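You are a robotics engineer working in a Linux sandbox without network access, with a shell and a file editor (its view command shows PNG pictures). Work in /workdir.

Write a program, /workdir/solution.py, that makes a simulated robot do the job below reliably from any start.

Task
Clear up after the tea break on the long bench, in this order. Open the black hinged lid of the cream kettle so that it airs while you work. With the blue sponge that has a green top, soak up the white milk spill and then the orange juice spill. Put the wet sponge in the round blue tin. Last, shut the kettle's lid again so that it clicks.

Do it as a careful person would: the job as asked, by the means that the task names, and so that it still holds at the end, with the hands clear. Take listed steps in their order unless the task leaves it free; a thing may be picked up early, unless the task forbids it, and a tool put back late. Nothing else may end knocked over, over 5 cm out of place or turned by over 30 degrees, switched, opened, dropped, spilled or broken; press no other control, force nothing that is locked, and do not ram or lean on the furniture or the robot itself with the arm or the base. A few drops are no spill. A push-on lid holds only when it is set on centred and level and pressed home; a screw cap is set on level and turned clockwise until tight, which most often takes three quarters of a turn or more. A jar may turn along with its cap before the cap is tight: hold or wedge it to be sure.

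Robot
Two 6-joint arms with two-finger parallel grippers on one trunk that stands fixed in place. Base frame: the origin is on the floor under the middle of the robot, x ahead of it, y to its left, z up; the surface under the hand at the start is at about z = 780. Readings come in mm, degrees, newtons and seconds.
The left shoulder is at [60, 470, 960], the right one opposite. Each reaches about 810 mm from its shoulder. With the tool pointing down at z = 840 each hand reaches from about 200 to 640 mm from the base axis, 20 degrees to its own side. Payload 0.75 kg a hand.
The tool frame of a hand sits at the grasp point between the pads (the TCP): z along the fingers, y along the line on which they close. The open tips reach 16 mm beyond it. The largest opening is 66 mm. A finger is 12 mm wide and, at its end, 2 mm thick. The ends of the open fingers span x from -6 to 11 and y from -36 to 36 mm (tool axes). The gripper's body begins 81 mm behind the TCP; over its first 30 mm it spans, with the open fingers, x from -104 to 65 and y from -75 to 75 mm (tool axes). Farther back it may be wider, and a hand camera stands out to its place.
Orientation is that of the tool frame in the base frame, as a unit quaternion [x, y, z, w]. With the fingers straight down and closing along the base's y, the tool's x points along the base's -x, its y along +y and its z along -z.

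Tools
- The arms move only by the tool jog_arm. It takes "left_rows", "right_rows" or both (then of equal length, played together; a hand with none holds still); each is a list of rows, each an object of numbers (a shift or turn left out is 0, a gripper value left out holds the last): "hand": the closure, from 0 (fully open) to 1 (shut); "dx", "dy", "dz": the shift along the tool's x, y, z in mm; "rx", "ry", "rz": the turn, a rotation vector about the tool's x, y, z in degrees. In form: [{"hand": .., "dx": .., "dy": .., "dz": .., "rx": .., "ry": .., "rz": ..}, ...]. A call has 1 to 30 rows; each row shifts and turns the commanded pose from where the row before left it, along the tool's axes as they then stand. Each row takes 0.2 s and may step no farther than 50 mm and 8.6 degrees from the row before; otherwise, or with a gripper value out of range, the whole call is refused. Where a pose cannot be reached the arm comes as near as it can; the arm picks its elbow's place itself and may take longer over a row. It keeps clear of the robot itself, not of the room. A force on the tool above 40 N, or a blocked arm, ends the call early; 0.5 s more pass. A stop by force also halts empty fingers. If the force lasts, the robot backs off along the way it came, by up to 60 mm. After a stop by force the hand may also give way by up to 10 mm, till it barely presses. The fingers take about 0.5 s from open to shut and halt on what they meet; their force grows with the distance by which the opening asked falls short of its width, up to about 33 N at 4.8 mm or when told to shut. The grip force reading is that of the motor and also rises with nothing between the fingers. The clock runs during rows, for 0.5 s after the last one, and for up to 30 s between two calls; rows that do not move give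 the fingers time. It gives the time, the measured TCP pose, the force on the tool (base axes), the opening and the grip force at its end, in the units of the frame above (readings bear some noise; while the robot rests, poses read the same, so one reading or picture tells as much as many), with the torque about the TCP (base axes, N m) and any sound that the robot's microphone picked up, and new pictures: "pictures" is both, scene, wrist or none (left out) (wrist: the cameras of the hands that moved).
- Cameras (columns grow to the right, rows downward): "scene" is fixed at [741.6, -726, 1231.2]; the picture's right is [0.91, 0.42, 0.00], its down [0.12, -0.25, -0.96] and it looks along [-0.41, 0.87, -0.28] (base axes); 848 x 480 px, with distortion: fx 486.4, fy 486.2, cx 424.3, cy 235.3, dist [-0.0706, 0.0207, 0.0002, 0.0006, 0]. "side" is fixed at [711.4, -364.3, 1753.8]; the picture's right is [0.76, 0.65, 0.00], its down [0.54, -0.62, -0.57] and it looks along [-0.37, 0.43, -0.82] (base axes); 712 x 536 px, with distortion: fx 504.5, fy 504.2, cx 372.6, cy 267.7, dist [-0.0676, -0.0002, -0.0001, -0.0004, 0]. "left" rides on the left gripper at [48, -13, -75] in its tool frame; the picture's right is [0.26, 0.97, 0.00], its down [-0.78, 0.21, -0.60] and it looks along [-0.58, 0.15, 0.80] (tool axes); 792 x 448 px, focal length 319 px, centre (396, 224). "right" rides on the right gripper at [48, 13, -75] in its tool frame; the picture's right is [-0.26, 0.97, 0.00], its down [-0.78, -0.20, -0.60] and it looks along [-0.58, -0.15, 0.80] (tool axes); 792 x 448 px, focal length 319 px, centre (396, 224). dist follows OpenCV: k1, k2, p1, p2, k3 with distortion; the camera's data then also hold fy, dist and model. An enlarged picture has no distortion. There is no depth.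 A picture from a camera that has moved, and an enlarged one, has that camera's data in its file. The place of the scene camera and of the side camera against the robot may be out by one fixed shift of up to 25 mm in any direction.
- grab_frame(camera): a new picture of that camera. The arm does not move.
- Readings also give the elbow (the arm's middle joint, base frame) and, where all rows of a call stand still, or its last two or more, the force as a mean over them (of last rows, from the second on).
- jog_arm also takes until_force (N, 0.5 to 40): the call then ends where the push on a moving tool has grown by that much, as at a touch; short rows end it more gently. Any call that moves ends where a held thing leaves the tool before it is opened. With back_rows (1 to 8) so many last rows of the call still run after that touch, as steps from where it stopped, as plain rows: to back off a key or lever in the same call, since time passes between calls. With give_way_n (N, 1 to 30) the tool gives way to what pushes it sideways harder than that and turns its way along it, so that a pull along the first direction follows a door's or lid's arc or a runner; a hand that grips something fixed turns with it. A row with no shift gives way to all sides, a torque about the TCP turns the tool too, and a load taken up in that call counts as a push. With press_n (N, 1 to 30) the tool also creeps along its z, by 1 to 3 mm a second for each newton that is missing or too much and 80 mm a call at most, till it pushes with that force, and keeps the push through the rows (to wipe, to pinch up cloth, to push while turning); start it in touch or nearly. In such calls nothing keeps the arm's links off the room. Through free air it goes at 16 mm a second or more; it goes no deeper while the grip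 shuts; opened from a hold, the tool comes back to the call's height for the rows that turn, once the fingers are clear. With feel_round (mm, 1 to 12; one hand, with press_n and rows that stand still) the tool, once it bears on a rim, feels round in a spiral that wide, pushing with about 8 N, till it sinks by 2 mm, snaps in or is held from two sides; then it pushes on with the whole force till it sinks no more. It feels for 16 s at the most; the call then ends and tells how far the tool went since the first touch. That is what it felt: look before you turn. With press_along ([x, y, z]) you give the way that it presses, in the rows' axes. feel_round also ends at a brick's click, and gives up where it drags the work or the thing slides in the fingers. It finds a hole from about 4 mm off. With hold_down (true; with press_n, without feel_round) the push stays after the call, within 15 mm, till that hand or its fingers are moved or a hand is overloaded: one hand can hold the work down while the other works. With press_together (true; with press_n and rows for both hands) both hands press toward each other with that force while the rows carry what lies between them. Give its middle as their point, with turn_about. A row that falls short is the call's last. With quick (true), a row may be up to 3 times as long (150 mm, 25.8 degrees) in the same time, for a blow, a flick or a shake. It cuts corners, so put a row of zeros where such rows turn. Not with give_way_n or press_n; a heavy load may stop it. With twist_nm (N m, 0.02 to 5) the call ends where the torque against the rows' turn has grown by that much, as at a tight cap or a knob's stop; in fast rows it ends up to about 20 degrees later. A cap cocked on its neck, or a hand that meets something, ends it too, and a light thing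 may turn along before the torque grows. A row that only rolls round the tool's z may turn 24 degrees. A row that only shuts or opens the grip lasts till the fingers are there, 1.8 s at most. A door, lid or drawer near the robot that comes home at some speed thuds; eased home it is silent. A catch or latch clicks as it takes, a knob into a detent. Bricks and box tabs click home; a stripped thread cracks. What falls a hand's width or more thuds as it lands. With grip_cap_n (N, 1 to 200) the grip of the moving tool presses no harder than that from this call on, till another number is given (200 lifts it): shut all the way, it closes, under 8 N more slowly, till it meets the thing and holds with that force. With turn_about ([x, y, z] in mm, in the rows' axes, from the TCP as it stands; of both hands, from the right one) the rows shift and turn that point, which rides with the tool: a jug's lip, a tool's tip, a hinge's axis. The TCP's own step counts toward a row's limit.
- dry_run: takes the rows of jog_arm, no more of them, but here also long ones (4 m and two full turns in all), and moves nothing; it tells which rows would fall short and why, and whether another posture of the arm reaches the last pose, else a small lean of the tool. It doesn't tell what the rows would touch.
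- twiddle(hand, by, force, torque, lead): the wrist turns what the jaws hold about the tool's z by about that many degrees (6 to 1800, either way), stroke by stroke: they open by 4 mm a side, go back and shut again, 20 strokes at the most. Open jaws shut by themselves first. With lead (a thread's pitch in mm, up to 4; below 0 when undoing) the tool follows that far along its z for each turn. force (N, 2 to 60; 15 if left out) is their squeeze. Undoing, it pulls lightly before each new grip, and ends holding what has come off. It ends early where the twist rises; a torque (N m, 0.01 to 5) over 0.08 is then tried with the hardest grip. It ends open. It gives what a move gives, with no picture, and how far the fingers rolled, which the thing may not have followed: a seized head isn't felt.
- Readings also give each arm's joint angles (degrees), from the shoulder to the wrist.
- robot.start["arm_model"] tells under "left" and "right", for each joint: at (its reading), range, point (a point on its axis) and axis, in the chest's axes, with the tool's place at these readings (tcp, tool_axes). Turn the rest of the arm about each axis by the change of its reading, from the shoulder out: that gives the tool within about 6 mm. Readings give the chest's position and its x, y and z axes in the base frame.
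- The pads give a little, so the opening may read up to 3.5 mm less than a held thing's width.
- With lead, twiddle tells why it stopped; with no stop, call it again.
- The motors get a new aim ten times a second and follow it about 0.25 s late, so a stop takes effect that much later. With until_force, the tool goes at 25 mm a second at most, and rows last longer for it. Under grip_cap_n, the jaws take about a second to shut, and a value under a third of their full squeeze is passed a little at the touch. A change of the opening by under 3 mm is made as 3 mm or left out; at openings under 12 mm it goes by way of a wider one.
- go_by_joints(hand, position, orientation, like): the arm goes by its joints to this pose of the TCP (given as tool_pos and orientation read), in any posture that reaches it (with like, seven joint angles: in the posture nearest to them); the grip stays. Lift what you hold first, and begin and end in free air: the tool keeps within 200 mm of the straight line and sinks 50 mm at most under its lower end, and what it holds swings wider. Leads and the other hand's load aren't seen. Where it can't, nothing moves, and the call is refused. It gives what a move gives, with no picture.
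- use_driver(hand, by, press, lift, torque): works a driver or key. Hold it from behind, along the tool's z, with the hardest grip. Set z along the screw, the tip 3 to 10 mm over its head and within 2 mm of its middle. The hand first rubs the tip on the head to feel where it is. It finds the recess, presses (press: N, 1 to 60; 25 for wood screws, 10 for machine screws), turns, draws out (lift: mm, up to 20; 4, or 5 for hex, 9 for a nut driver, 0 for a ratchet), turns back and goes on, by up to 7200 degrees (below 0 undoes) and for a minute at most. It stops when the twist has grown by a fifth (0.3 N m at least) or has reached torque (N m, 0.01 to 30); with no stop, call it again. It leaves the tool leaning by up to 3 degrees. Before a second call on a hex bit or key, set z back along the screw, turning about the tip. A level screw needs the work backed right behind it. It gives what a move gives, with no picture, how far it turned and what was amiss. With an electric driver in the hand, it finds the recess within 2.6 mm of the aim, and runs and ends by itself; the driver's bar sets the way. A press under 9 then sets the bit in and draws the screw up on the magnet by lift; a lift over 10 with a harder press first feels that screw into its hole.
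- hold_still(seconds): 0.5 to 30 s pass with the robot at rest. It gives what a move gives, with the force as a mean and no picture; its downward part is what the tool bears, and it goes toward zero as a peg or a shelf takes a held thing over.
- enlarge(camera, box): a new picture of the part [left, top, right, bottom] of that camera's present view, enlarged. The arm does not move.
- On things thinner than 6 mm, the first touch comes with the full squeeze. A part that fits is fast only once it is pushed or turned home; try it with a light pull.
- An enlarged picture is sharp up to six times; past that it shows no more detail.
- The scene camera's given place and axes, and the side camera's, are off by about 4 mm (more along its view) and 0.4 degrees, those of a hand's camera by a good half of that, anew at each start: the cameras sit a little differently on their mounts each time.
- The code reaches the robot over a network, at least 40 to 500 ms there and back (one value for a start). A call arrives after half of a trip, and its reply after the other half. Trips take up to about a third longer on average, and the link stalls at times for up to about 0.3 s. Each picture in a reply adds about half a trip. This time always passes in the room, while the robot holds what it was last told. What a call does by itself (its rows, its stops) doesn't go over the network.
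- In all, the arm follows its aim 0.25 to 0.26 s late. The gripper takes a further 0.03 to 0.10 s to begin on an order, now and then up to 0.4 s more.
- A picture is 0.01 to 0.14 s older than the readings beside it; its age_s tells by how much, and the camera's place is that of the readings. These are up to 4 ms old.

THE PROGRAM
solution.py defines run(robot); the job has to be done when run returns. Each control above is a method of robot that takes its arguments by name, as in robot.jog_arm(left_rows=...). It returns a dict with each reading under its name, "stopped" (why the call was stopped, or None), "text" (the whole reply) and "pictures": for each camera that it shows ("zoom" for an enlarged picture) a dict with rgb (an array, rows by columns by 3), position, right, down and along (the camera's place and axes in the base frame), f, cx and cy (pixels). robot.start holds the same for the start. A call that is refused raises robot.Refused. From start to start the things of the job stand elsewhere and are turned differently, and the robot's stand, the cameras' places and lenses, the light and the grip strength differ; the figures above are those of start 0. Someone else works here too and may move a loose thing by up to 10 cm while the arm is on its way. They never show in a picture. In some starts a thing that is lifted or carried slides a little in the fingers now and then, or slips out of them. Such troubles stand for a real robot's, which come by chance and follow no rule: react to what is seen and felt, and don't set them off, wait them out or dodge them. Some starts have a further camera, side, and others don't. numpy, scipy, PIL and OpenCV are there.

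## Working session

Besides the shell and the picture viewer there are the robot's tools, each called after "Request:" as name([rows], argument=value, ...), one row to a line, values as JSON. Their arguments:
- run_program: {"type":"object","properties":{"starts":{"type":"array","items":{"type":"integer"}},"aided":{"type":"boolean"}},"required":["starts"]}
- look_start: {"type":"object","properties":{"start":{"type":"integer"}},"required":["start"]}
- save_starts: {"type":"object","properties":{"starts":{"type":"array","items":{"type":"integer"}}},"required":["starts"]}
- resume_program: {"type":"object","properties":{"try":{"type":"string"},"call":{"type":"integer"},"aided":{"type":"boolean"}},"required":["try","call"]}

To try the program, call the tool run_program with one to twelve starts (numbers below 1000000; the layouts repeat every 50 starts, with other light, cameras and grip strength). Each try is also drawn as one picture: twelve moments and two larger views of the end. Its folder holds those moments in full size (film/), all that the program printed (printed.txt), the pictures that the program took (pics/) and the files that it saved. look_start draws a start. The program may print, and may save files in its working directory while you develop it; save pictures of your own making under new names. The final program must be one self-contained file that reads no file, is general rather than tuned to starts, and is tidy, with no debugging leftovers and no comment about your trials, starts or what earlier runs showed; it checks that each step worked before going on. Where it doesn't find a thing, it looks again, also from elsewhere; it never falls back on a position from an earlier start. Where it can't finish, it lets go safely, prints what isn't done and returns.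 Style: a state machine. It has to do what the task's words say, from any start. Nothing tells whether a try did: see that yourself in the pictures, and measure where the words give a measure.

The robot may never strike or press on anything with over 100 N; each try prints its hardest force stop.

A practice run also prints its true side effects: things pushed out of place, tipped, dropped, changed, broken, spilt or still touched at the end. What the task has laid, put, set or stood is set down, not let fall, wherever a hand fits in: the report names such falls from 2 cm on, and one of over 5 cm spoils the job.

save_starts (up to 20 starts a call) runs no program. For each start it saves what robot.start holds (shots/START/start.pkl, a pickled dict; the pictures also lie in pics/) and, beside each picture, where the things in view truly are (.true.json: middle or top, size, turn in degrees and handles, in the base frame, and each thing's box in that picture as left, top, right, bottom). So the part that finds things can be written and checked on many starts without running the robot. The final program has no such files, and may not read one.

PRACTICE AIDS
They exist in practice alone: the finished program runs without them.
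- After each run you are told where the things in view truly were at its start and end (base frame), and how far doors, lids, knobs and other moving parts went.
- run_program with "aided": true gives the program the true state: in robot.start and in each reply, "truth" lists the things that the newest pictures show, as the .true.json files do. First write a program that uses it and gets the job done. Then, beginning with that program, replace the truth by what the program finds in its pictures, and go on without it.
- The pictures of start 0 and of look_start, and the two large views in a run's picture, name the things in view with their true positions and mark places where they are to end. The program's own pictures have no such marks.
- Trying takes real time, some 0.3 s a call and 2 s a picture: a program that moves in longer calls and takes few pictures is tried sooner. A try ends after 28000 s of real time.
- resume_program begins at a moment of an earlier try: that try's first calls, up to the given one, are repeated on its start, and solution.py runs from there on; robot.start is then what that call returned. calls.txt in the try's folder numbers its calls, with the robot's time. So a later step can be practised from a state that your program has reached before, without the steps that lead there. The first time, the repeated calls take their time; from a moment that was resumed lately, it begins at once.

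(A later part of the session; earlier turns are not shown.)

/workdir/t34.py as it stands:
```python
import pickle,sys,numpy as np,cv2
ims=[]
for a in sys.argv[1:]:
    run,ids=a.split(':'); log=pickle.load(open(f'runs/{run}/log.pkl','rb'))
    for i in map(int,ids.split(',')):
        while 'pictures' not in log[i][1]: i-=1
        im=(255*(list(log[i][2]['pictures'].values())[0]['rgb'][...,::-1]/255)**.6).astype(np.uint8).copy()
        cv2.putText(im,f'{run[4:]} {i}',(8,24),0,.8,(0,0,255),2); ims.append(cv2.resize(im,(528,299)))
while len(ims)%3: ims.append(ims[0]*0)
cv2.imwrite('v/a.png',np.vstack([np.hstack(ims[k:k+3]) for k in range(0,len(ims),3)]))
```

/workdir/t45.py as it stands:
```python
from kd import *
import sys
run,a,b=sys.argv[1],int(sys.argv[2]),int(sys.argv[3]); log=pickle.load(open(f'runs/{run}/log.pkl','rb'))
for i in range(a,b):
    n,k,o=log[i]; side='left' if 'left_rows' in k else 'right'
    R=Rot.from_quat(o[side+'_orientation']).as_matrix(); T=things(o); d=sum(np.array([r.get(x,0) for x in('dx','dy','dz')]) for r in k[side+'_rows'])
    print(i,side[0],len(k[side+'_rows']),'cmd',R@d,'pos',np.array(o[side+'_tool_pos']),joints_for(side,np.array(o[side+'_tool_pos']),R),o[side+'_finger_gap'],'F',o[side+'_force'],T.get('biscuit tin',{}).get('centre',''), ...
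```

View /workdir/v/a.png

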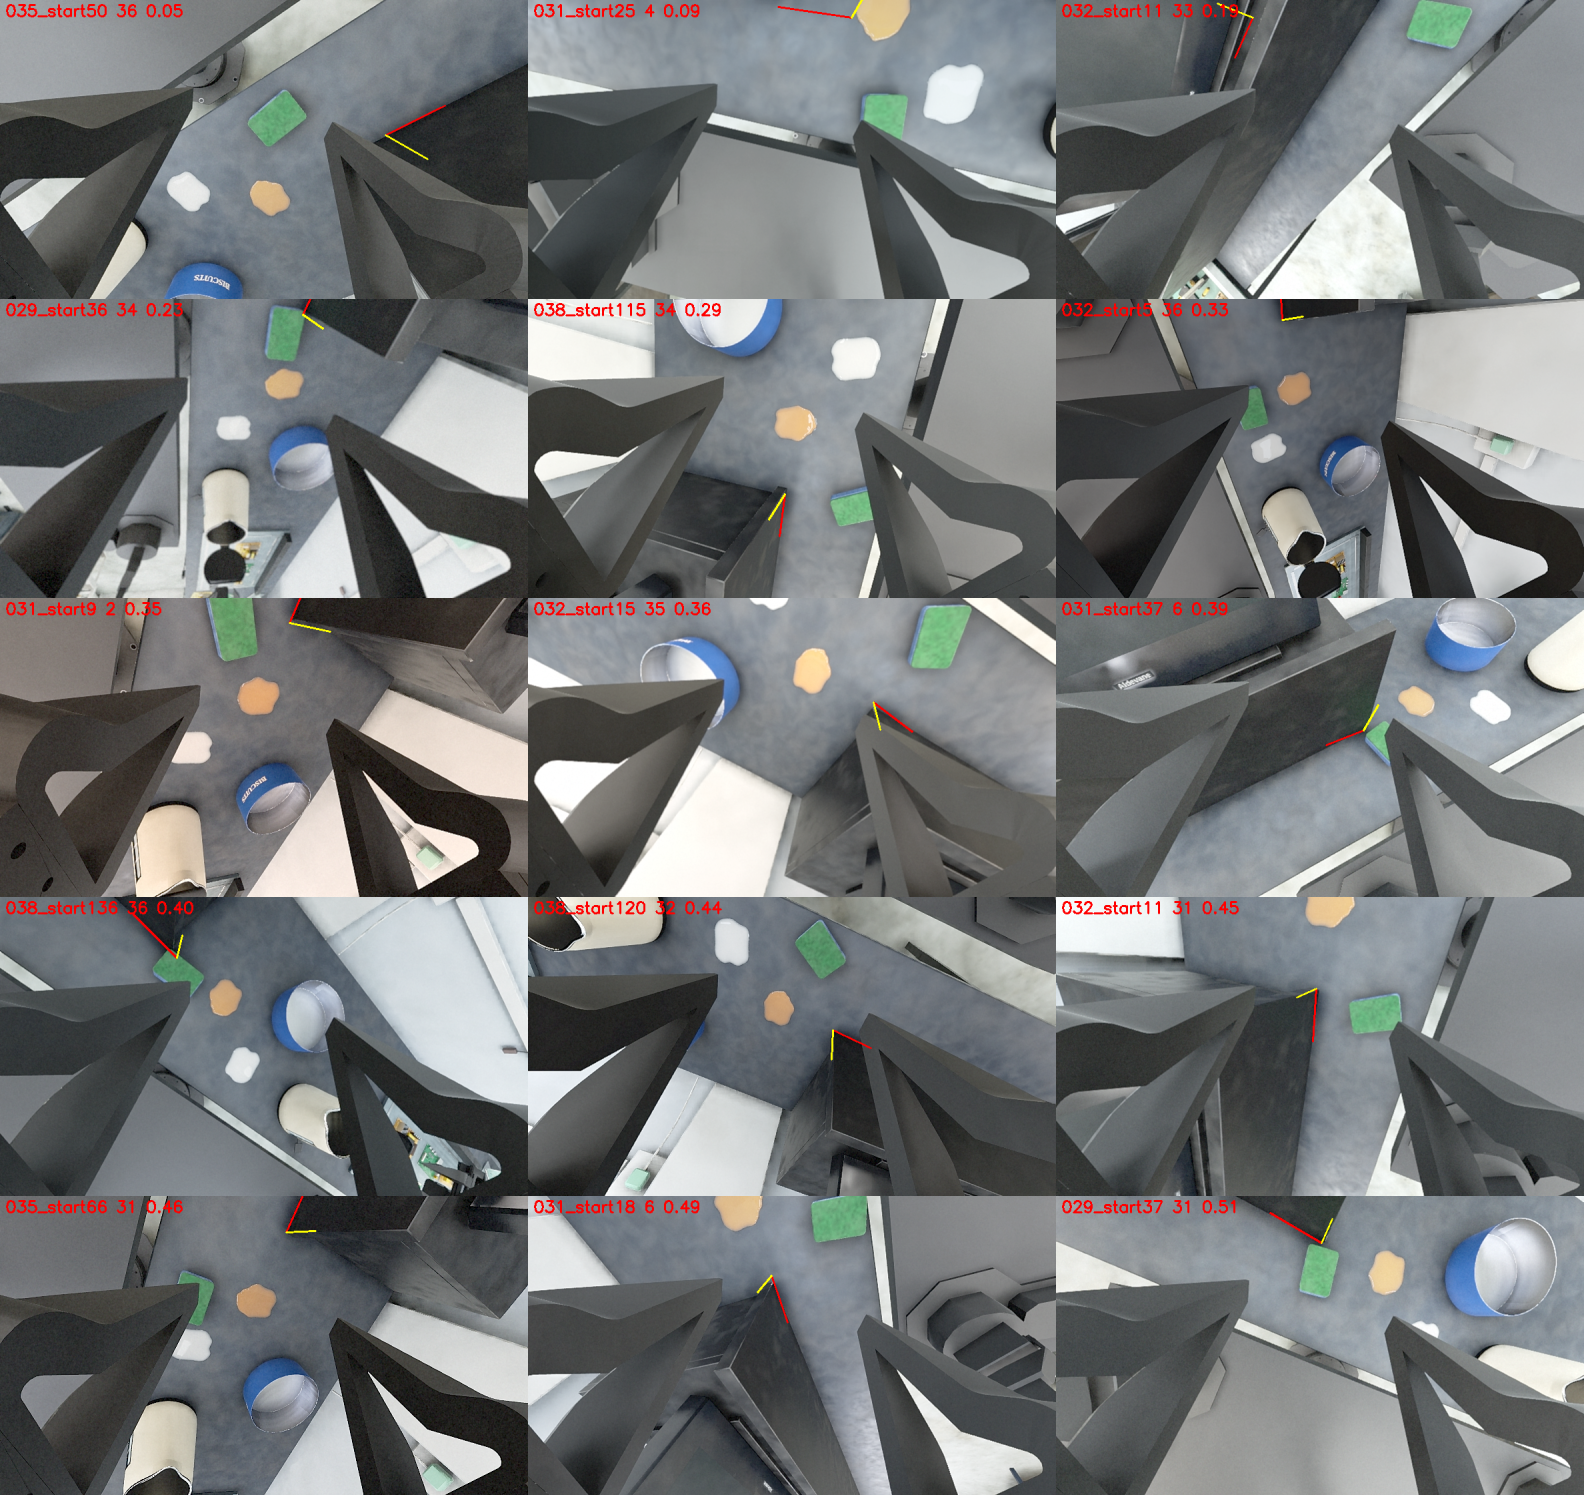

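```bash
cd /workdir && cat src/j_grasp.py src/b_kin.py; sed -n 1,60p src/e_kettle.py; ls runs/038_start100 runs/038_start100/film
```

```text
# ---------------------------------------------------------------- ways to hold the sponge

class Grasp:
    """A hold across the sponge's width, with the hand leaning along its length."""
    TILTS = (0, 15, 30, 40, -20, -35)
    # The fingers open barely wider than the sponge and catch in its seam unless it has this far to slide out of them.
    FALL, LONGEST_FALL = 19.0, 43.0
    # The way in: the hand's roll, and how far the first fingertip stands aside of, above and back from its place.
    WAY_IN = (0, 0, 8, 57), (22, 8, 5, 26), (22, 8, 5, 0), (22, -7, 5, 0), (5, -14, 13, 0), (0, -16, 0, 0)
    WAY_IN_ON_EDGE = (0, 0, 40, 57), (0, 0, 40, 26), (0, 0, 40, 0), (0, 0, 0, 0)

    def __init__(self, side, shape, tilt):
        self.side, self.shape, self.tilt = side, shape, tilt
        length, width, height = shape.size
        self.axes, self.tip = tool_axes(0, tilt), (11 + abs(tilt) / 12) * UP
        self.position = self.tip - self.axes @ FINGERTIP
        self.corners = (shape.body[::3] - self.position) @ self.axes
        self.middle = (UP * height / 2 - self.position) @ self.axes
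        centres = np.array([(x, y, z) for x in np.linspace(16 - length / 2, length / 2 - 16, 3)
                            for y in {16 - width / 2, width / 2 - 16} for z in {16, height - 16}])
        self.load = (np.c_[(centres - self.position) @ self.axes, np.full(len(centres), 17.0)],)

    def holds(self, gap):
        """Whether this opening is that of the squeezed sponge; it is smaller when the sponge has rolled or is gone."""
        return 0.85 * self.shape.size[1] - 16 < gap < self.shape.size[1] - 2

    def tool(self, places, headings):
        """Tool poses that stand the sponge at these places, turned to these headings."""
        spin = hinge(2, headings)
        return places + spin @ self.position, spin @ self.axes

    def approach(self, finger):
        """Tool poses in the sponge's frame. Where the opening is barely wider than the sponge, one finger goes down
        beside it and pushes it along, so that the other one comes down clear of it."""
        pad, poses = np.array([0.0, finger * OPENING / 2, 0.0]), []
        for roll, aside, above, back in self.WAY_IN_ON_EDGE if self.shape is ON_EDGE else self.WAY_IN:
            axes = turn(x=-finger * roll) @ self.axes
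            poses.append((self.tip + pad + [0, finger * aside, above] - axes @ (FINGERTIP + pad + back * UP), axes))
        return poses

    def pick_ease(self, room, places, headings, finger):
        spin = hinge(2, headings)
        return np.min([room.ease(self.side, joints_for(self.side, places + spin @ position, spin @ axes))
                       for position, axes in self.approach(finger)], 0)

    def hold_ease(self, room, places, headings):
        return room.ease(self.side, joints_for(self.side, *self.tool(places, headings)), OPENING, self.load)

    def wipe_plan(self, room, points, margin=12.0):
        """The ease of wiping over these points, with the sponge's places and its heading."""
        outward = bearing(points.mean(0) - SHOULDERS[self.side])
        half = self.shape.size[:2] / 2 - 7
        best = -np.inf, None, None
        for swing in range(-180, 180, 10):
            spin = turn(z=outward + swing)
            local = (points @ spin)[:, :2]
            middle = (local.min(0) + local.max(0)) / 2
            reach = np.maximum(np.ptp(local, axis=0) / 2 + margin - half, [0, 12])
            lanes = np.linspace(-reach[0], reach[0], 1 + int(np.ceil(reach[0] / half[0])))
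            places = np.array([(middle[0] + lane, middle[1] + end * (-1) ** i * reach[1], BENCH)
                               for i, lane in enumerate(lanes) for end in (-1, 1)]) @ spin.T
            ease = self.hold_ease(room, places, outward + swing).min() - abs(swing) / 60
            if ease > best[0]:
                best = ease, places, outward + swing
        return best

    def tin_plan(self, room):
        """The ease of laying the sponge in the tin, the joints for that and the shoulder's turn per millimetre of lift."""
        floor, rim = BENCH + Tin.FLOOR, BENCH + Tin.HEIGHT
        reach = (room.tin - SHOULDERS[self.side])[:2]
        rise = SHOULDER_UP * np.degrees(1 / (np.linalg.norm(reach) - 30))
        if np.linalg.norm(reach) > 830:
            return -MARGIN, None, rise

        def rated(values):
            x, y, fall, lean, sway, roll = values.T
            axes = turn(z=bearing(reach)) @ hinge(0, sway) @ hinge(1, -lean) @ hinge(2, roll) @ DOWN
            joints = joints_for(self.side, room.tin + np.c_[x, y, Tin.FLOOR + self.shape.size[2] / 2 + fall] - axes @ self.middle, axes)
            way = joints[:, None] + np.outer([0, 39, 78], rise)
            corners = placed(self.corners, *pose_of(self.side, way))
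            inside = Tin.RADIUS - np.linalg.norm((corners - room.tin)[..., :2], axis=-1) + np.maximum(corners[..., 2] - rim, 0)
            centres, radii = arm_balls(self.side, way, OPENING)
            wall = np.hypot(np.linalg.norm((centres - room.tin)[..., :2], axis=-1) - Tin.RADIUS, np.maximum(centres[..., 2] - rim, 0))
            wall = np.minimum(wall, centres[..., 2] - floor) - radii
            eases = np.array([room.clearance(self.side, joints, ignore=("arm", "bench", "sponge", "tin")),
                              USABLE + 4 * joint_room(joints), USABLE + 1.2 * (inside.min((1, 2)) - 9),
                              USABLE + 2 * (wall.min((1, 2)) - 2), USABLE + 11 - np.abs(fall - self.FALL),
                              USABLE + 1.5 * (corners[:, 0, :, 2].min(1) - floor - 6)])
            return np.minimum(eases, MARGIN).mean(0) / 4 + eases.min(0), eases.min(0), joints

        spread = np.array([18.0, 18.0, 6.0, 18.0, 25.0, 30.0])
        values = [0, 0, 24, 22, 0, 0] + RANDOM.normal(size=(3000, 6)) * spread * [1, 1, 1, 1, 1, 5]
        for scale in (0.6, 0.5, 0.4, 0.3, 0.2, 0.12, 0.08, 0.05):
            leaders = values[np.argsort(-rated(values)[0])[:30]]
            values = np.vstack([leaders, np.repeat(leaders, 16, 0) + RANDOM.normal(size=(480, 6)) * spread * scale])
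        merit, ease, joints = rated(values)
        return ease[merit.argmax()], joints[merit.argmax()], rise


# ---------------------------------------------------------------- the arms' geometry

SIDES = ("left", "right")
SHOULDERS = {"left": np.array([60.0, 470.0, 960.0]), "right": np.array([60.0, -470.0, 960.0])}
UPPER_ARM, FOREARM, HAND = np.array([60.0, 0.0, 300.0]), 300.0, 199.7
# The joint ranges in use: they keep the elbow and the wrist bent.
JOINTS_LOW = np.array([-150.0, -90.0, 27.0, -165.0, 15.0, -168.0])
JOINTS_HIGH = np.array([150.0, 65.0, 168.0, 165.0, 120.0, 168.0])
SHOULDER_UP = np.array([0.0, -1.0, 0.0, 0.0, 0.0, 0.0])
OPENING = 66.0
FINGERTIP = np.array([3.8, 0.0, 16.0])

# Balls (x, y, z, radius) that fill each link, in that link's frame.
UPPER_ARM_BALLS = np.array([(0, 0, z, 28) for z in (150, 200, 250, 290)], float)
FOREARM_BALLS = np.array([(0, side * y, z, 23) for side in (-1, 1) for y, z in ((26, -15), (26, 20), (22, 55), (17, 90))]
                         + [(0, 0, 125, 32), (0, 0, 155, 28), (0, 0, 185, 26), (0, 0, 220, 35), (0, 0, 260, 39),
                            (0, 0, 300, 42)], float)
HAND_BALLS = np.array([(0, 0, -168, 36), (0, 0, -135, 36), (-82, 0, -118, 32), (-50, 0, -130, 24), (48, 0, -75, 27)]
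                      + [(x, y, -91, 23) for x in (-11, 11) for y in (-52, -26, 0, 26, 52)], float)
FINGER_BALLS = np.array([(3.8, 2, 11, 6), (3.8, 5, -3, 9), (2, 8, -19, 14), (-1, 11, -35, 18), (9, 15, -52, 22),
                         (-10, 15, -52, 22)], float)


def hinge(axis, angles):
    """Rotation matrices about a coordinate axis, for an array of angles."""
    c, s = np.cos(np.radians(angles)), np.sin(np.radians(angles))
    i, j = (axis + 1) % 3, (axis + 2) % 3
    matrix = np.zeros(np.shape(angles) + (3, 3))
    matrix[..., axis, axis], matrix[..., i, i], matrix[..., j, j] = 1, c, c
    matrix[..., i, j], matrix[..., j, i] = -s, s
    return matrix


def placed(points, position, axes):
    """Points of a frame, in the base frame; position and axes may be stacks."""
    return position[..., None, :] + points @ np.swapaxes(axes, -1, -2)


def links(side, joints):
    """Position and axes of the upper arm, the forearm and the tool."""
    q = np.moveaxis(joints, -1, 0)
    upper = hinge(2, q[0]) @ hinge(1, q[1])
    fore = upper @ hinge(1, q[2])
    tool = fore @ hinge(2, q[3]) @ hinge(1, q[4]) @ hinge(2, q[5])
    elbow = SHOULDERS[side] + upper @ UPPER_ARM
    return (SHOULDERS[side], upper), (elbow, fore), (elbow + FOREARM * fore[..., 2] + HAND * tool[..., 2], tool)


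def pose_of(side, joints):
    return links(side, joints)[2]


def joints_for(side, position, axes):
    """Joint angles of tool poses; for a pose that is too far, the elbow comes out straight."""
    wrist = position - HAND * axes[..., 2] - SHOULDERS[side]
    upper, span = np.linalg.norm(UPPER_ARM), np.linalg.norm(wrist, axis=-1)
    crank = np.arctan2(UPPER_ARM[0], UPPER_ARM[2])
    at_shoulder = np.arccos(np.clip((upper ** 2 + span ** 2 - FOREARM ** 2) / (2 * upper * span), -1, 1))
    at_elbow = np.arccos(np.clip((upper ** 2 + FOREARM ** 2 - span ** 2) / (2 * upper * FOREARM), -1, 1))
    yaw, lift, bend = np.degrees([np.arctan2(wrist[..., 1], wrist[..., 0]),
                                  np.arccos(wrist[..., 2] / span) - at_shoulder - crank, np.pi - at_elbow + crank])
    m = np.swapaxes(hinge(2, yaw) @ hinge(1, lift + bend), -1, -2) @ axes
    twist, pitch, roll = np.degrees([np.arctan2(m[..., 1, 2], m[..., 0, 2]), np.arccos(np.clip(m[..., 2, 2], -1, 1)),
                                     np.arctan2(m[..., 2, 1], -m[..., 2, 0])])
    return np.stack(np.broadcast_arrays(yaw, lift, bend, twist, pitch, roll), -1)


def joint_room(joints):
    """Degrees left to the nearest end of a range; below zero the pose is out of reach."""
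    return np.minimum(joints - JOINTS_LOW, JOINTS_HIGH - joints).min(-1)


def arm_balls(side, joints, gap, load=()):
    """Centres and radii of the balls of an arm and of what it carries."""
    finger = FINGER_BALLS + [0, gap / 2, 0, 0]
    parts = UPPER_ARM_BALLS, FOREARM_BALLS, np.vstack([HAND_BALLS, finger, finger * [1, -1, 1, 1], *load])
    centres = [placed(part[:, :3], *frame) for part, frame in zip(parts, links(side, joints))]
    return np.concatenate(centres, -2), np.concatenate([part[:, 3] for part in parts])


# ---------------------------------------------------------------- the kettle

def spouted(radius, tip, z):
    """A ring that bulges out to the spout's tip."""
    bulge = np.exp(-(wrapped(np.arange(0, 360, 3.0)) / 18) ** 2)[:, None]
    return ring(1, 0, 120) * (radius + (tip - radius) * bulge) + UP * z


class Kettle:
    """Axis at the origin, spout toward +x, heights over the bench."""
    PERIOD, SHEEN = 360.0, 0.0
    HINGE = np.array([-58.5, 0.0, 199.0])
    KNOB = np.array([14.5, 0.0, 222.0])
    RIM, LID_FRONT = 196.0, 42.0
    BODY = rings([(76, 11), (78, 22), (68, 90), (62.5, 165)])
    BAND, LIP = spouted(58, 77, 192), spouted(58.7, 80, 195.5)
    LID = np.minimum(rings([(57.5, 197.5), (58.5, 199), (57, 201), (46.8, 204.8), (23.4, 208.7)]), [LID_FRONT, 999, 999])
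    HEAD = rings([(8.3, 217), (11.3, 220.2), (11.3, 223.8), (8.3, 227)], 36, 13.5)
    CREAM = unit(np.array([1.0, 0.7, 0.0]))
    BODY_BALLS = np.array([(0, 0, 25, 80), (0, 0, 85, 72), (0, 0, 138, 66), (62, 0, 180, 22), (-80, 0, 172, 22),
                           (-112, 0, 165, 22), (-120, 0, 125, 22), (-116, 0, 85, 22), (-95, 0, 45, 24)]
                          + [(*point, 22) for point in ring(40, 180, 10)], float)
    LID_BALLS = np.array([(*point, 13) for point in np.minimum(ring(47, 201, 14), [30, 999, 999])]
                         + [(0, 0, 202, 18), (*KNOB, 13)], float)

    @classmethod
    def posed(cls, points, moving, angle):
        return np.where(np.reshape(moving, (-1, 1)), (points - cls.HINGE) @ turn(y=-angle).T + cls.HINGE, points)

    @classmethod
    def edges(cls, fit):
        eye = fit.eye()
        lid_eye = cls.posed(eye, True, -fit.angle)[0]

        def clear_of_lid(points):
            points = cls.posed(points, True, -fit.angle)
            share = (cls.HINGE[2] - points[:, 2]) / (lid_eye[2] - points[:, 2])
            cross = points + share[:, None] * (lid_eye - points)
            return (share < 0) | (share > 1) | (np.hypot(*cross[:, :2].T) > 58) | (cross[:, 0] > cls.LID_FRONT + 1)

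        parts = []
        points, normals = fit.outline(cls.BODY)
        cross = points + (eye - points) * ((cls.RIM - points[:, 2]) / (eye[2] - points[:, 2]))[:, None]
        beside_rim = np.hypot(*cross[:, :2].T) > 59 + 22 * np.exp(-(bearing(cross.T) / 18) ** 2)
        keep = (points[:, 2] < 160) & clear_of_lid(points) & beside_rim
        parts.append((points[keep], normals[keep], cls.CREAM, False))
        outward = unit(np.cross(np.roll(cls.BAND, -1, 0) - np.roll(cls.BAND, 1, 0), UP))
        sight = unit(eye - cls.BAND)
        flare = np.clip(np.hypot(*cls.BAND[:, :2].T) - 57, 0, None) / 30
        facing = (sight * outward).sum(1) - flare * sight[:, 2]
        keep = (facing > 0.25) & (cls.BAND[:, 0] > -50)
        parts.append((cls.BAND[keep], fit.curve(cls.BAND, UP)[keep], cls.CREAM, False))
        keep = (facing < 0) & clear_of_lid(cls.LIP)
        parts.append((cls.LIP[keep], fit.curve(cls.LIP, outward)[keep], np.zeros(3), False))
        for cloud in (cls.LID, cls.HEAD):
            points, normals = fit.outline(cls.posed(cloud, True, fit.angle), 4.0)
            keep = clear_of_lid(points) if cloud is cls.HEAD else np.ones(len(points), bool)
            parts.append((cls.posed(points, True, -fit.angle)[keep], normals[keep], np.zeros(3), True))
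runs/038_start100:
calls.txt
film
film.png
fits.txt
log.pkl
notes.txt
pics
printed.txt
solution.py

runs/038_start100/film:
00_0s.png
01_18s.png
02_44s.png
03_62s.png
04_85s.png
05_108s.png
06_131s.png
07_171s.png
08_207s.png
09_249s.png
10_313s.png
11_369s.png
```

```bash
cd /workdir && cat src/i_arm.py; cat dev/d2.py; cat dev/rec.py; cat replay.py; cat t46.py
```

```text
# ---------------------------------------------------------------- moving an arm

class Arm:
    """Turns joint paths into rows, leading each joint by the slack that its friction takes up."""
    SLACK = np.array([0.18, 0.98, 0.52, 0.15, 0.3, 0.2])
    BIAS, MOST_BIAS = np.array([0.0, -0.3, 0.0, 0.0, -0.1, 0.0]), 2.5

    def __init__(self, robot, side):
        self.robot, self.side = robot, side
        self.camera = Camera(side)
        self.offsets, self.bias = np.zeros(6), self.BIAS
        self.load = ()
        self.sounds, self.bumps = [], 0
        self.read(robot.start)
        self.aim_here()

    joints = property(lambda self: self.motors + self.offsets)
    intended = property(lambda self: self.course + self.offsets)
    position = property(lambda self: pose_of(self.side, self.joints)[0])
    axes = property(lambda self: pose_of(self.side, self.joints)[1])

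    def balls(self):
        return arm_balls(self.side, self.joints, self.gap, self.load)

    def read(self, reply):
        axes = Rotation.from_quat(reply[f"{self.side}_orientation"]).as_matrix()
        self.motors = joints_for(self.side, np.array(reply[f"{self.side}_tool_pos"], float), axes)
        self.gap, self.posture = reply[f"{self.side}_finger_gap"], list(reply[f"{self.side}_joint angles"])
        self.sounds.append(str(reply.get("heard", "")))

    def heard(self, word):
        return any(word in sound for sound in self.sounds)

    def aim_here(self):
        self.aim, self.course, self.lead = pose_of(self.side, self.motors), self.motors, np.zeros(6)
        self.adrift = False

    def regain_aim(self):
        """Rows are relative, so after a command that fell short the aim has to be set anew, in free air."""
        if self.adrift or np.abs(self.bias).max() >= self.MOST_BIAS:
            self.adrift, self.bias = False, self.BIAS
            position, axes = pose_of(self.side, self.motors)
            reply = self.robot.go_by_joints(hand=self.side, position=position.tolist(), like=self.posture,
                                            orientation=Rotation.from_matrix(axes).as_quat().tolist())
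            self.aim_here()
            self.read(reply)

    def jog(self, rows, **options):
        reply = self.robot.jog_arm(**{f"{self.side}_rows": rows}, **options)
        self.read(reply)
        if reply["stopped"] or "commanded pose is now the measured" in reply["text"]:
            self.aim_here()
        self.adrift |= "out of reach" in reply["text"]
        return reply

    def grip(self, gap, rows=1, **options):
        """Open or shut the fingers where they are."""
        self.jog([{"hand": float(np.clip(1 - gap / OPENING, 0, 1))}] * rows, **options)

    def look(self):
        rgb = self.jog([{"dx": 0.0}], pictures="wrist")["pictures"][self.side]["rgb"]
        if self.gap > OPENING - 0.5 and self.camera.pictures < 3:
            self.camera.calibrate(rgb)
        return View(self, rgb)

    def play(self, joints):
        """The least and the most lead at which the joints stay put; the shoulder sags and sticks more as it leans out."""
        sag = SHOULDER_UP * joints[1] / 100
        return self.bias - self.SLACK + 2.35 * sag, self.bias + self.SLACK + 0.97 * sag

    def follow(self, path, step=38.0, touching=False):
        """Run along a joint path. Clear of contact, what is left over at its end corrects the later leads."""
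        commands = [joints_for(self.side, *self.aim)]
        for target in np.array(path) - self.offsets:
            count = int(np.abs(target - self.course).max()) + 1
            for joints in np.linspace(self.course, target, count + 1)[1:]:
                self.lead = np.clip(self.lead + 8 * (joints - self.course), *self.play(joints))
                self.course = joints
                commands.append(joints + self.lead)
        aims = self.row_ends(np.array(commands), step)
        for first in range(0, len(aims), 30):
            rows = []
            for position, axes in aims[first:first + 30]:
                move = np.r_[(position - self.aim[0]) @ self.aim[1], turn_vector(self.aim[1].T @ axes)]
                rows.append(dict(zip(("dx", "dy", "dz", "rx", "ry", "rz"), move.tolist())))
                self.aim = position, axes
            stopped = self.jog(rows)["stopped"]
            if stopped:
                self.bumps += "force" in stopped or "blocked" in stopped
                raise Trouble(f"the {self.side} arm {stopped}")
        if not touching:
            self.bias = np.clip(self.bias + 0.6 * (self.course - self.motors), -self.MOST_BIAS, self.MOST_BIAS)
            self.course, self.lead = self.motors, commands[-1] - self.motors

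    def row_ends(self, commands, step):
        """Poses along the commanded joint path, a row apart and closer together toward its end."""
        positions, axes = pose_of(self.side, commands)
        turns = np.degrees(Rotation.from_matrix(np.swapaxes(axes[:-1], 1, 2) @ axes[1:]).magnitude())
        shifts = np.linalg.norm(np.diff(positions, axis=0), axis=1)
        effort = np.r_[0, np.cumsum(np.maximum(shifts / step, turns / min(7.5, step / 3)) + 1e-6)]
        marks = np.linspace(0, effort[-1], int(effort[-1]) + 2)[1:]
        if len(marks) > 2:
            marks = np.insert(marks, -1, marks[-1] - marks[0] / 3)
        return list(zip(*pose_of(self.side, np.stack([np.interp(marks, effort, q) for q in commands.T], 1))))

    def through(self, poses, step=20.0, touching=False):
        """Straight lines through these tool poses."""
        position, axes = pose_of(self.side, self.intended)
        path = []
        for end, end_axes in poses:
            swing = turn_vector(end_axes @ axes.T)
            count = int(max(np.linalg.norm(end - position) / 10, np.linalg.norm(swing) / 3)) + 1
            path += [joints_for(self.side, position + share * (end - position), turn(*swing * share) @ axes)
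                     for share in np.linspace(0, 1, count + 1)[1:]]
            position, axes = end, end_axes
        if joint_room(np.array(path)).min() < min(joint_room(self.intended), 0) - 7:
            raise Trouble(f"the {self.side} arm does not reach that far")
        self.follow(path, step, touching)

    def settle(self, position, axes, tolerance=1.0, step=20.0):
        """Go straight to a pose in free air and correct until the readings agree with it."""
        for _ in range(4):
            self.through([(position, axes)], step)
            if np.linalg.norm(self.position - position) < tolerance:
                break

    def back_off(self, distance, lift=0.0):
        position, axes = pose_of(self.side, self.intended)
        self.through([(position - distance * axes[:, 2] + lift * UP, axes)])
def run(robot):
    r=REC[0]=Rec(robot); r.job=Job(r)
    try: r.job.run()
    finally: r.save()


# ================================================================ development only
import pickle, time, traceback
np.set_printoptions(precision=1, suppress=True, linewidth=200)
class Rec:
    def __init__(s, robot):
        s.r=robot; s.start=robot.start; s.Refused=robot.Refused; s.log=[('start',{},robot.start)]; s.T={}; s.clock=0; s.take(robot.start)
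    def take(s,o):
        tr=o.get('truth')
        if isinstance(tr,dict): tr=tr.get('things',tr)
        s.T.update({t['name']:t for t in tr or []}); s.clock=o.get('clock',s.clock)
    def __getattr__(s,name):
        def f(**k):
            o=getattr(s.r,name)(**k); s.log.append((name,k,o)); s.take(o); return o
        return f
    def save(s): pickle.dump(s.log,open('log.pkl','wb'))
REC=[None]; FITS=[]
def short(*a): return ' '.join(f'{x:.2f}' if isinstance(x,float) else str(x) for x in a).replace('. ',' ').replace('.]',']').replace('  ',' ').replace('[ ','[')
def _note(self,*a):
    r=REC[0]; T=r.T; ex=''
    if 'kettle lid' in T and 'kettle' in T:
        if 'k0' not in r.__dict__: r.k0=np.array(T['kettle']['centre'])
        ex=short('| lid',T['kettle lid']['now'],np.array(T['kettle']['centre'])-r.k0,round(T['kettle']['yaw']+90))
    if ex==r.__dict__.get('ex'): ex=''
    else: r.ex=ex
    open('notes.txt','a').write(f'[{len(r.log)-1}] {r.clock:.0f}s '+short(*a)+' '+ex+'\n')
Job.note=_note
_ki=Job.kettle_in
def _kettle_in(self,view,angles,**k):
    f=_ki(self,view,angles,**k); FITS.append((len(REC[0].log)-1,None if f is None else (f.state.copy(),f.match,f.count)))
    open('fits.txt','a').write(short(len(REC[0].log)-1,*(['none'] if f is None else [f.state,f.match,f.count,'tip',f.fingertip()]))+'\n')
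    return f
Job.kettle_in=_kettle_in

Job.truth=lambda self,n: np.array(REC[0].T[n]['centre']) if n in REC[0].T else ''
_ts=Job.take_stock
def _take_stock(self,view):
    _ts(self,view); K=self.room.kettle[:2]; f=lambda p: None if p is None else (p[:2]-K).round().astype(int)
    self.note('stock',view.arm.side[0],{k:f(v.mean(0)) for k,v in self.spills.items()},'T',f(self.room.tin),'S',f(self.room.sponge),'C',f(self.room.cabinet))
Job.take_stock=_take_stock
_sh=short
def short(*a): return _sh(*a).replace('array(','').replace('])',']').replace("'",'').replace('  ',' ')
def _held(self):
    if 'sponge' not in REC[0].T: return ''
    a=self.arms[self.grasp.side]; return (self.truth('sponge')-a.position)@a.axes-self.grasp.middle
Job.held=_held
"exact replay of a recorded run with the same program up to a call; returns the namespace and the job"
import pickle, os, tempfile, sys
class End(BaseException): pass
def replay(run,upto,src='solution.py'):
    log=pickle.load(open(f'/workdir/runs/{run}/log.pkl','rb'))
    class R:
        Refused=type('Refused',(Exception,),{})
        start=log[0][2]; i=0
        def jog_arm(s,**k):
            if s.i>=upto or s.i+1>=len(log): raise End
            s.i+=1
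            assert set(k)==set(log[s.i][1]),(s.i,list(k),list(log[s.i][1]))
            return log[s.i][2]
    ns={}; exec(compile(open('/workdir/'+src).read(),src,'exec'),ns); os.chdir(tempfile.mkdtemp())
    r=ns['REC'][0]=ns['Rec'](R()); r.job=ns['Job'](r)
    try: r.job.run()
    except End: pass
    os.chdir('/workdir'); return ns,r.job,log
exec(open('t9.py').read().split('def one')[0])
def one(s):
    d,T=load(s); room=Room({k:A(k) for k in SIDES}); room.kettle=np.array(ktruth(T)); room.kettle[6]=82; K=room.kettle[:3]
    room.tin=np.r_[T['biscuit tin']['centre'][:2],780.]; room.cabinet=K[:2]+[93,545]
    r=f'{s} T{room.tin[:2].astype(int)}'
    for side in SIDES:
        r+=f' |{side[0]} '
        for tl in Grasp.TILTS:
            g=Grasp(side,UPRIGHT,tl); e,q,_=g.tin_plan(room)
            if e>3:
                p,R=pose_of(side,q); r+=f'{int(e)}/{int((p+R@g.middle)[2]-800)} '
            else: r+='. '
    return r
print('\n'.join(Pool(2).map(one,range(40))))
```

```bash
cd /workdir && export OMP_NUM_THREADS=1 && python t34.py 038_start100:94,95,96,98,105,107 && python - <<'EOF'
import cv2,numpy as np
a=cv2.imread('v/a.png'); f=cv2.imread('runs/038_start100/film/10_313s.png'); print(f.shape)
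f=cv2.resize(f,None,fx=a.shape[1]/f.shape[1]*.7,fy=a.shape[1]/f.shape[1]*.7); f=np.pad(f,((0,0),(0,a.shape[1]-f.shape[1]),(0,0)))
cv2.imwrite('v/a.png',np.vstack([a,f]))
EOF
python t45.py 038_start100 91 111
```

```text
(400, 640, 3)
91 r 2 cmd [0. 0. 0.] pos [364.9   5.3 841.7] [ 56.3  53.2  46.5   3.   82.4 -17.1] 49.3 F [0.4, 1.1, -7.7] [645.0, -167.0, 822.0] [360.0, 6.0, 826.0]
92 r 16 cmd [215.4  83.8 158.2] pos [ 629.6 -144.6  951.1] [ 41.5  47.1  52.  -51.5  58.8 -89.1] 49.3 F [-20.6, -16.3, -1.0] [645.0, -167.0, 822.0] [641.0, -150.0, 942.0]
93 l 30 cmd [  -1.6   31.  -106.4] pos [ 390.9  539.3 1157.1] [  44.9  -16.7  112.9  -68.4   83.7 -154.4] 65.8 F [0.2, 0.6, 5.6] [645.0, -167.0, 822.0] [642.0, -149.0, 942.0]
94 l 1 cmd [0. 0. 0.] pos [ 391.   539.5 1156.9] [  45.   -16.7  113.   -68.5   83.7 -154.4] 65.8 F [-0.2, -1.2, 5.0] [645.0, -167.0, 822.0] [642.0, -149.0, 942.0]
95 l 1 cmd [0. 0. 0.] pos [ 391.1  539.7 1156.4] [  45.   -16.7  113.1  -68.5   83.6 -154.4] 65.8 F [-0.4, -0.9, 4.2] [645.0, -167.0, 822.0] [642.0, -149.0, 942.0]
96 l 1 cmd [0. 0. 0.] pos [ 391.1  539.8 1156. ] [  45.   -16.6  113.1  -68.5   83.7 -154.4] 65.8 F [-1.5, -0.8, 3.0] [645.0, -167.0, 822.0] [642.0, -149.0, 942.0]
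97 l 19 cmd [ -27.6 -230.5 -242.9] pos [ 376.3  151.1 1097.5] [-39.2 -14.1 119.1 -47.5  18.6 -84.5] 65.8 F [-8.1, 6.2, 0.3] [645.0, -167.0, 822.0] [642.0, -149.0, 942.0]
98 l 1 cmd [0. 0. 0.] pos [ 376.3  150.8 1098.3] [-39.3 -14.1 119.1 -48.2  18.4 -83.9] 65.8 F [-6.7, 6.7, 0.5] [645.0, -167.0, 822.0] [643.0, -149.0, 941.0]
99 r 1 cmd [  9.7 -10.    3. ] pos [ 640.3 -154.9  954.3] [ 40.2  47.6  50.7 -51.6  58.5 -90.8] 49.3 F [-21.1, -16.2, -0.9] [645.0, -167.0, 822.0] [651.0, -160.0, 945.0]
100 r 11 cmd [-13.7 -10.7 -93. ] pos [ 634.8 -160.4  865.2] [ 40.1  54.9  52.1 -52.1  57.5 -90. ] 49.3 F [-8.5, -7.6, 2.9] [645.0, -167.0, 822.0] [645.0, -166.0, 855.0]
101 r 2 cmd [ -2.5   3.1 -10.6] pos [ 630.8 -156.5  855.5] [ 40.6  56.3  51.  -51.8  58.6 -90.9] 49.3 F [-23.5, -21.3, 4.5] [645.0, -167.0, 822.0] [641.0, -162.0, 845.0]
102 r 2 cmd [  0.   -8.7 -17.3] pos [ 632.6 -162.7  843.3] [ 40.1  57.3  51.3 -52.2  58.1 -90.6] 46.5 F [0.4, 2.8, 6.9] [645.0, -167.0, 822.0] [642.0, -169.0, 832.0]
103 r 2 cmd [0. 0. 0.] pos [ 632.5 -162.8  842. ] [ 40.1  57.5  51.3 -52.1  58.1 -90.3] 66.1 F [2.3, 3.5, 5.1] [636.0, -171.0, 822.0] [657.0, -158.0, 800.0]
104 r 6 cmd [ 5.6  4.2 41.2] pos [ 634.8 -164.4  850. ] [ 39.8  56.7  51.2 -51.7  58.1 -90.8] 66.1 F [15.3, 15.1, -7.4] [636.0, -171.0, 822.0] [657.0, -158.0, 800.0]
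105 r 1 cmd [0. 0. 0.] pos [ 634.8 -164.5  850.3] [ 39.8  56.5  51.4 -51.7  57.9 -90.7] 66.1 F [15.7, 15.3, -6.7] [636.0, -171.0, 822.0] [657.0, -158.0, 800.0]
106 r 4 cmd [-0.4  6.7 20.3] pos [ 635.6 -158.5  871.6] [ 40.3  54.9  51.2 -52.3  58.2 -90.6] 66.1 F [23.4, 20.5, -5.4] [636.0, -171.0, 822.0] [657.0, -158.0, 800.0]
107 r 1 cmd [0. 0. 0.] pos [ 635.6 -158.4  871.8] [ 40.3  54.9  51.2 -52.3  58.2 -90.6] 66.1 F [22.1, 18.5, -4.4] [636.0, -171.0, 822.0] [657.0, -158.0, 800.0]
108 r 4 cmd [ 3.5 -2.7 19.6] pos [ 638.3 -159.8  890.6] [ 40.   53.   51.5 -52.   58.  -90.9] 66.1 F [19.8, 17.3, -5.2] [636.0, -171.0, 822.0] [657.0, -158.0, 800.0]
109 r 1 cmd [0. 0. 0.] pos [ 638.5 -159.7  891.1] [ 39.9  53.   51.3 -52.   58.1 -91. ] 66.1 F [21.2, 18.6, -4.8] [636.0, -171.0, 822.0] [657.0, -158.0, 800.0]
110 r 6 cmd [-1.2  4.4 69.5] pos [ 639.4 -154.4  955.3] [ 40.3  47.5  50.8 -51.8  58.7 -90.3] 66.1 F [1.0, 0.6, -7.5] [636.0, -171.0, 822.0] [657.0, -158.0, 800.0]
```

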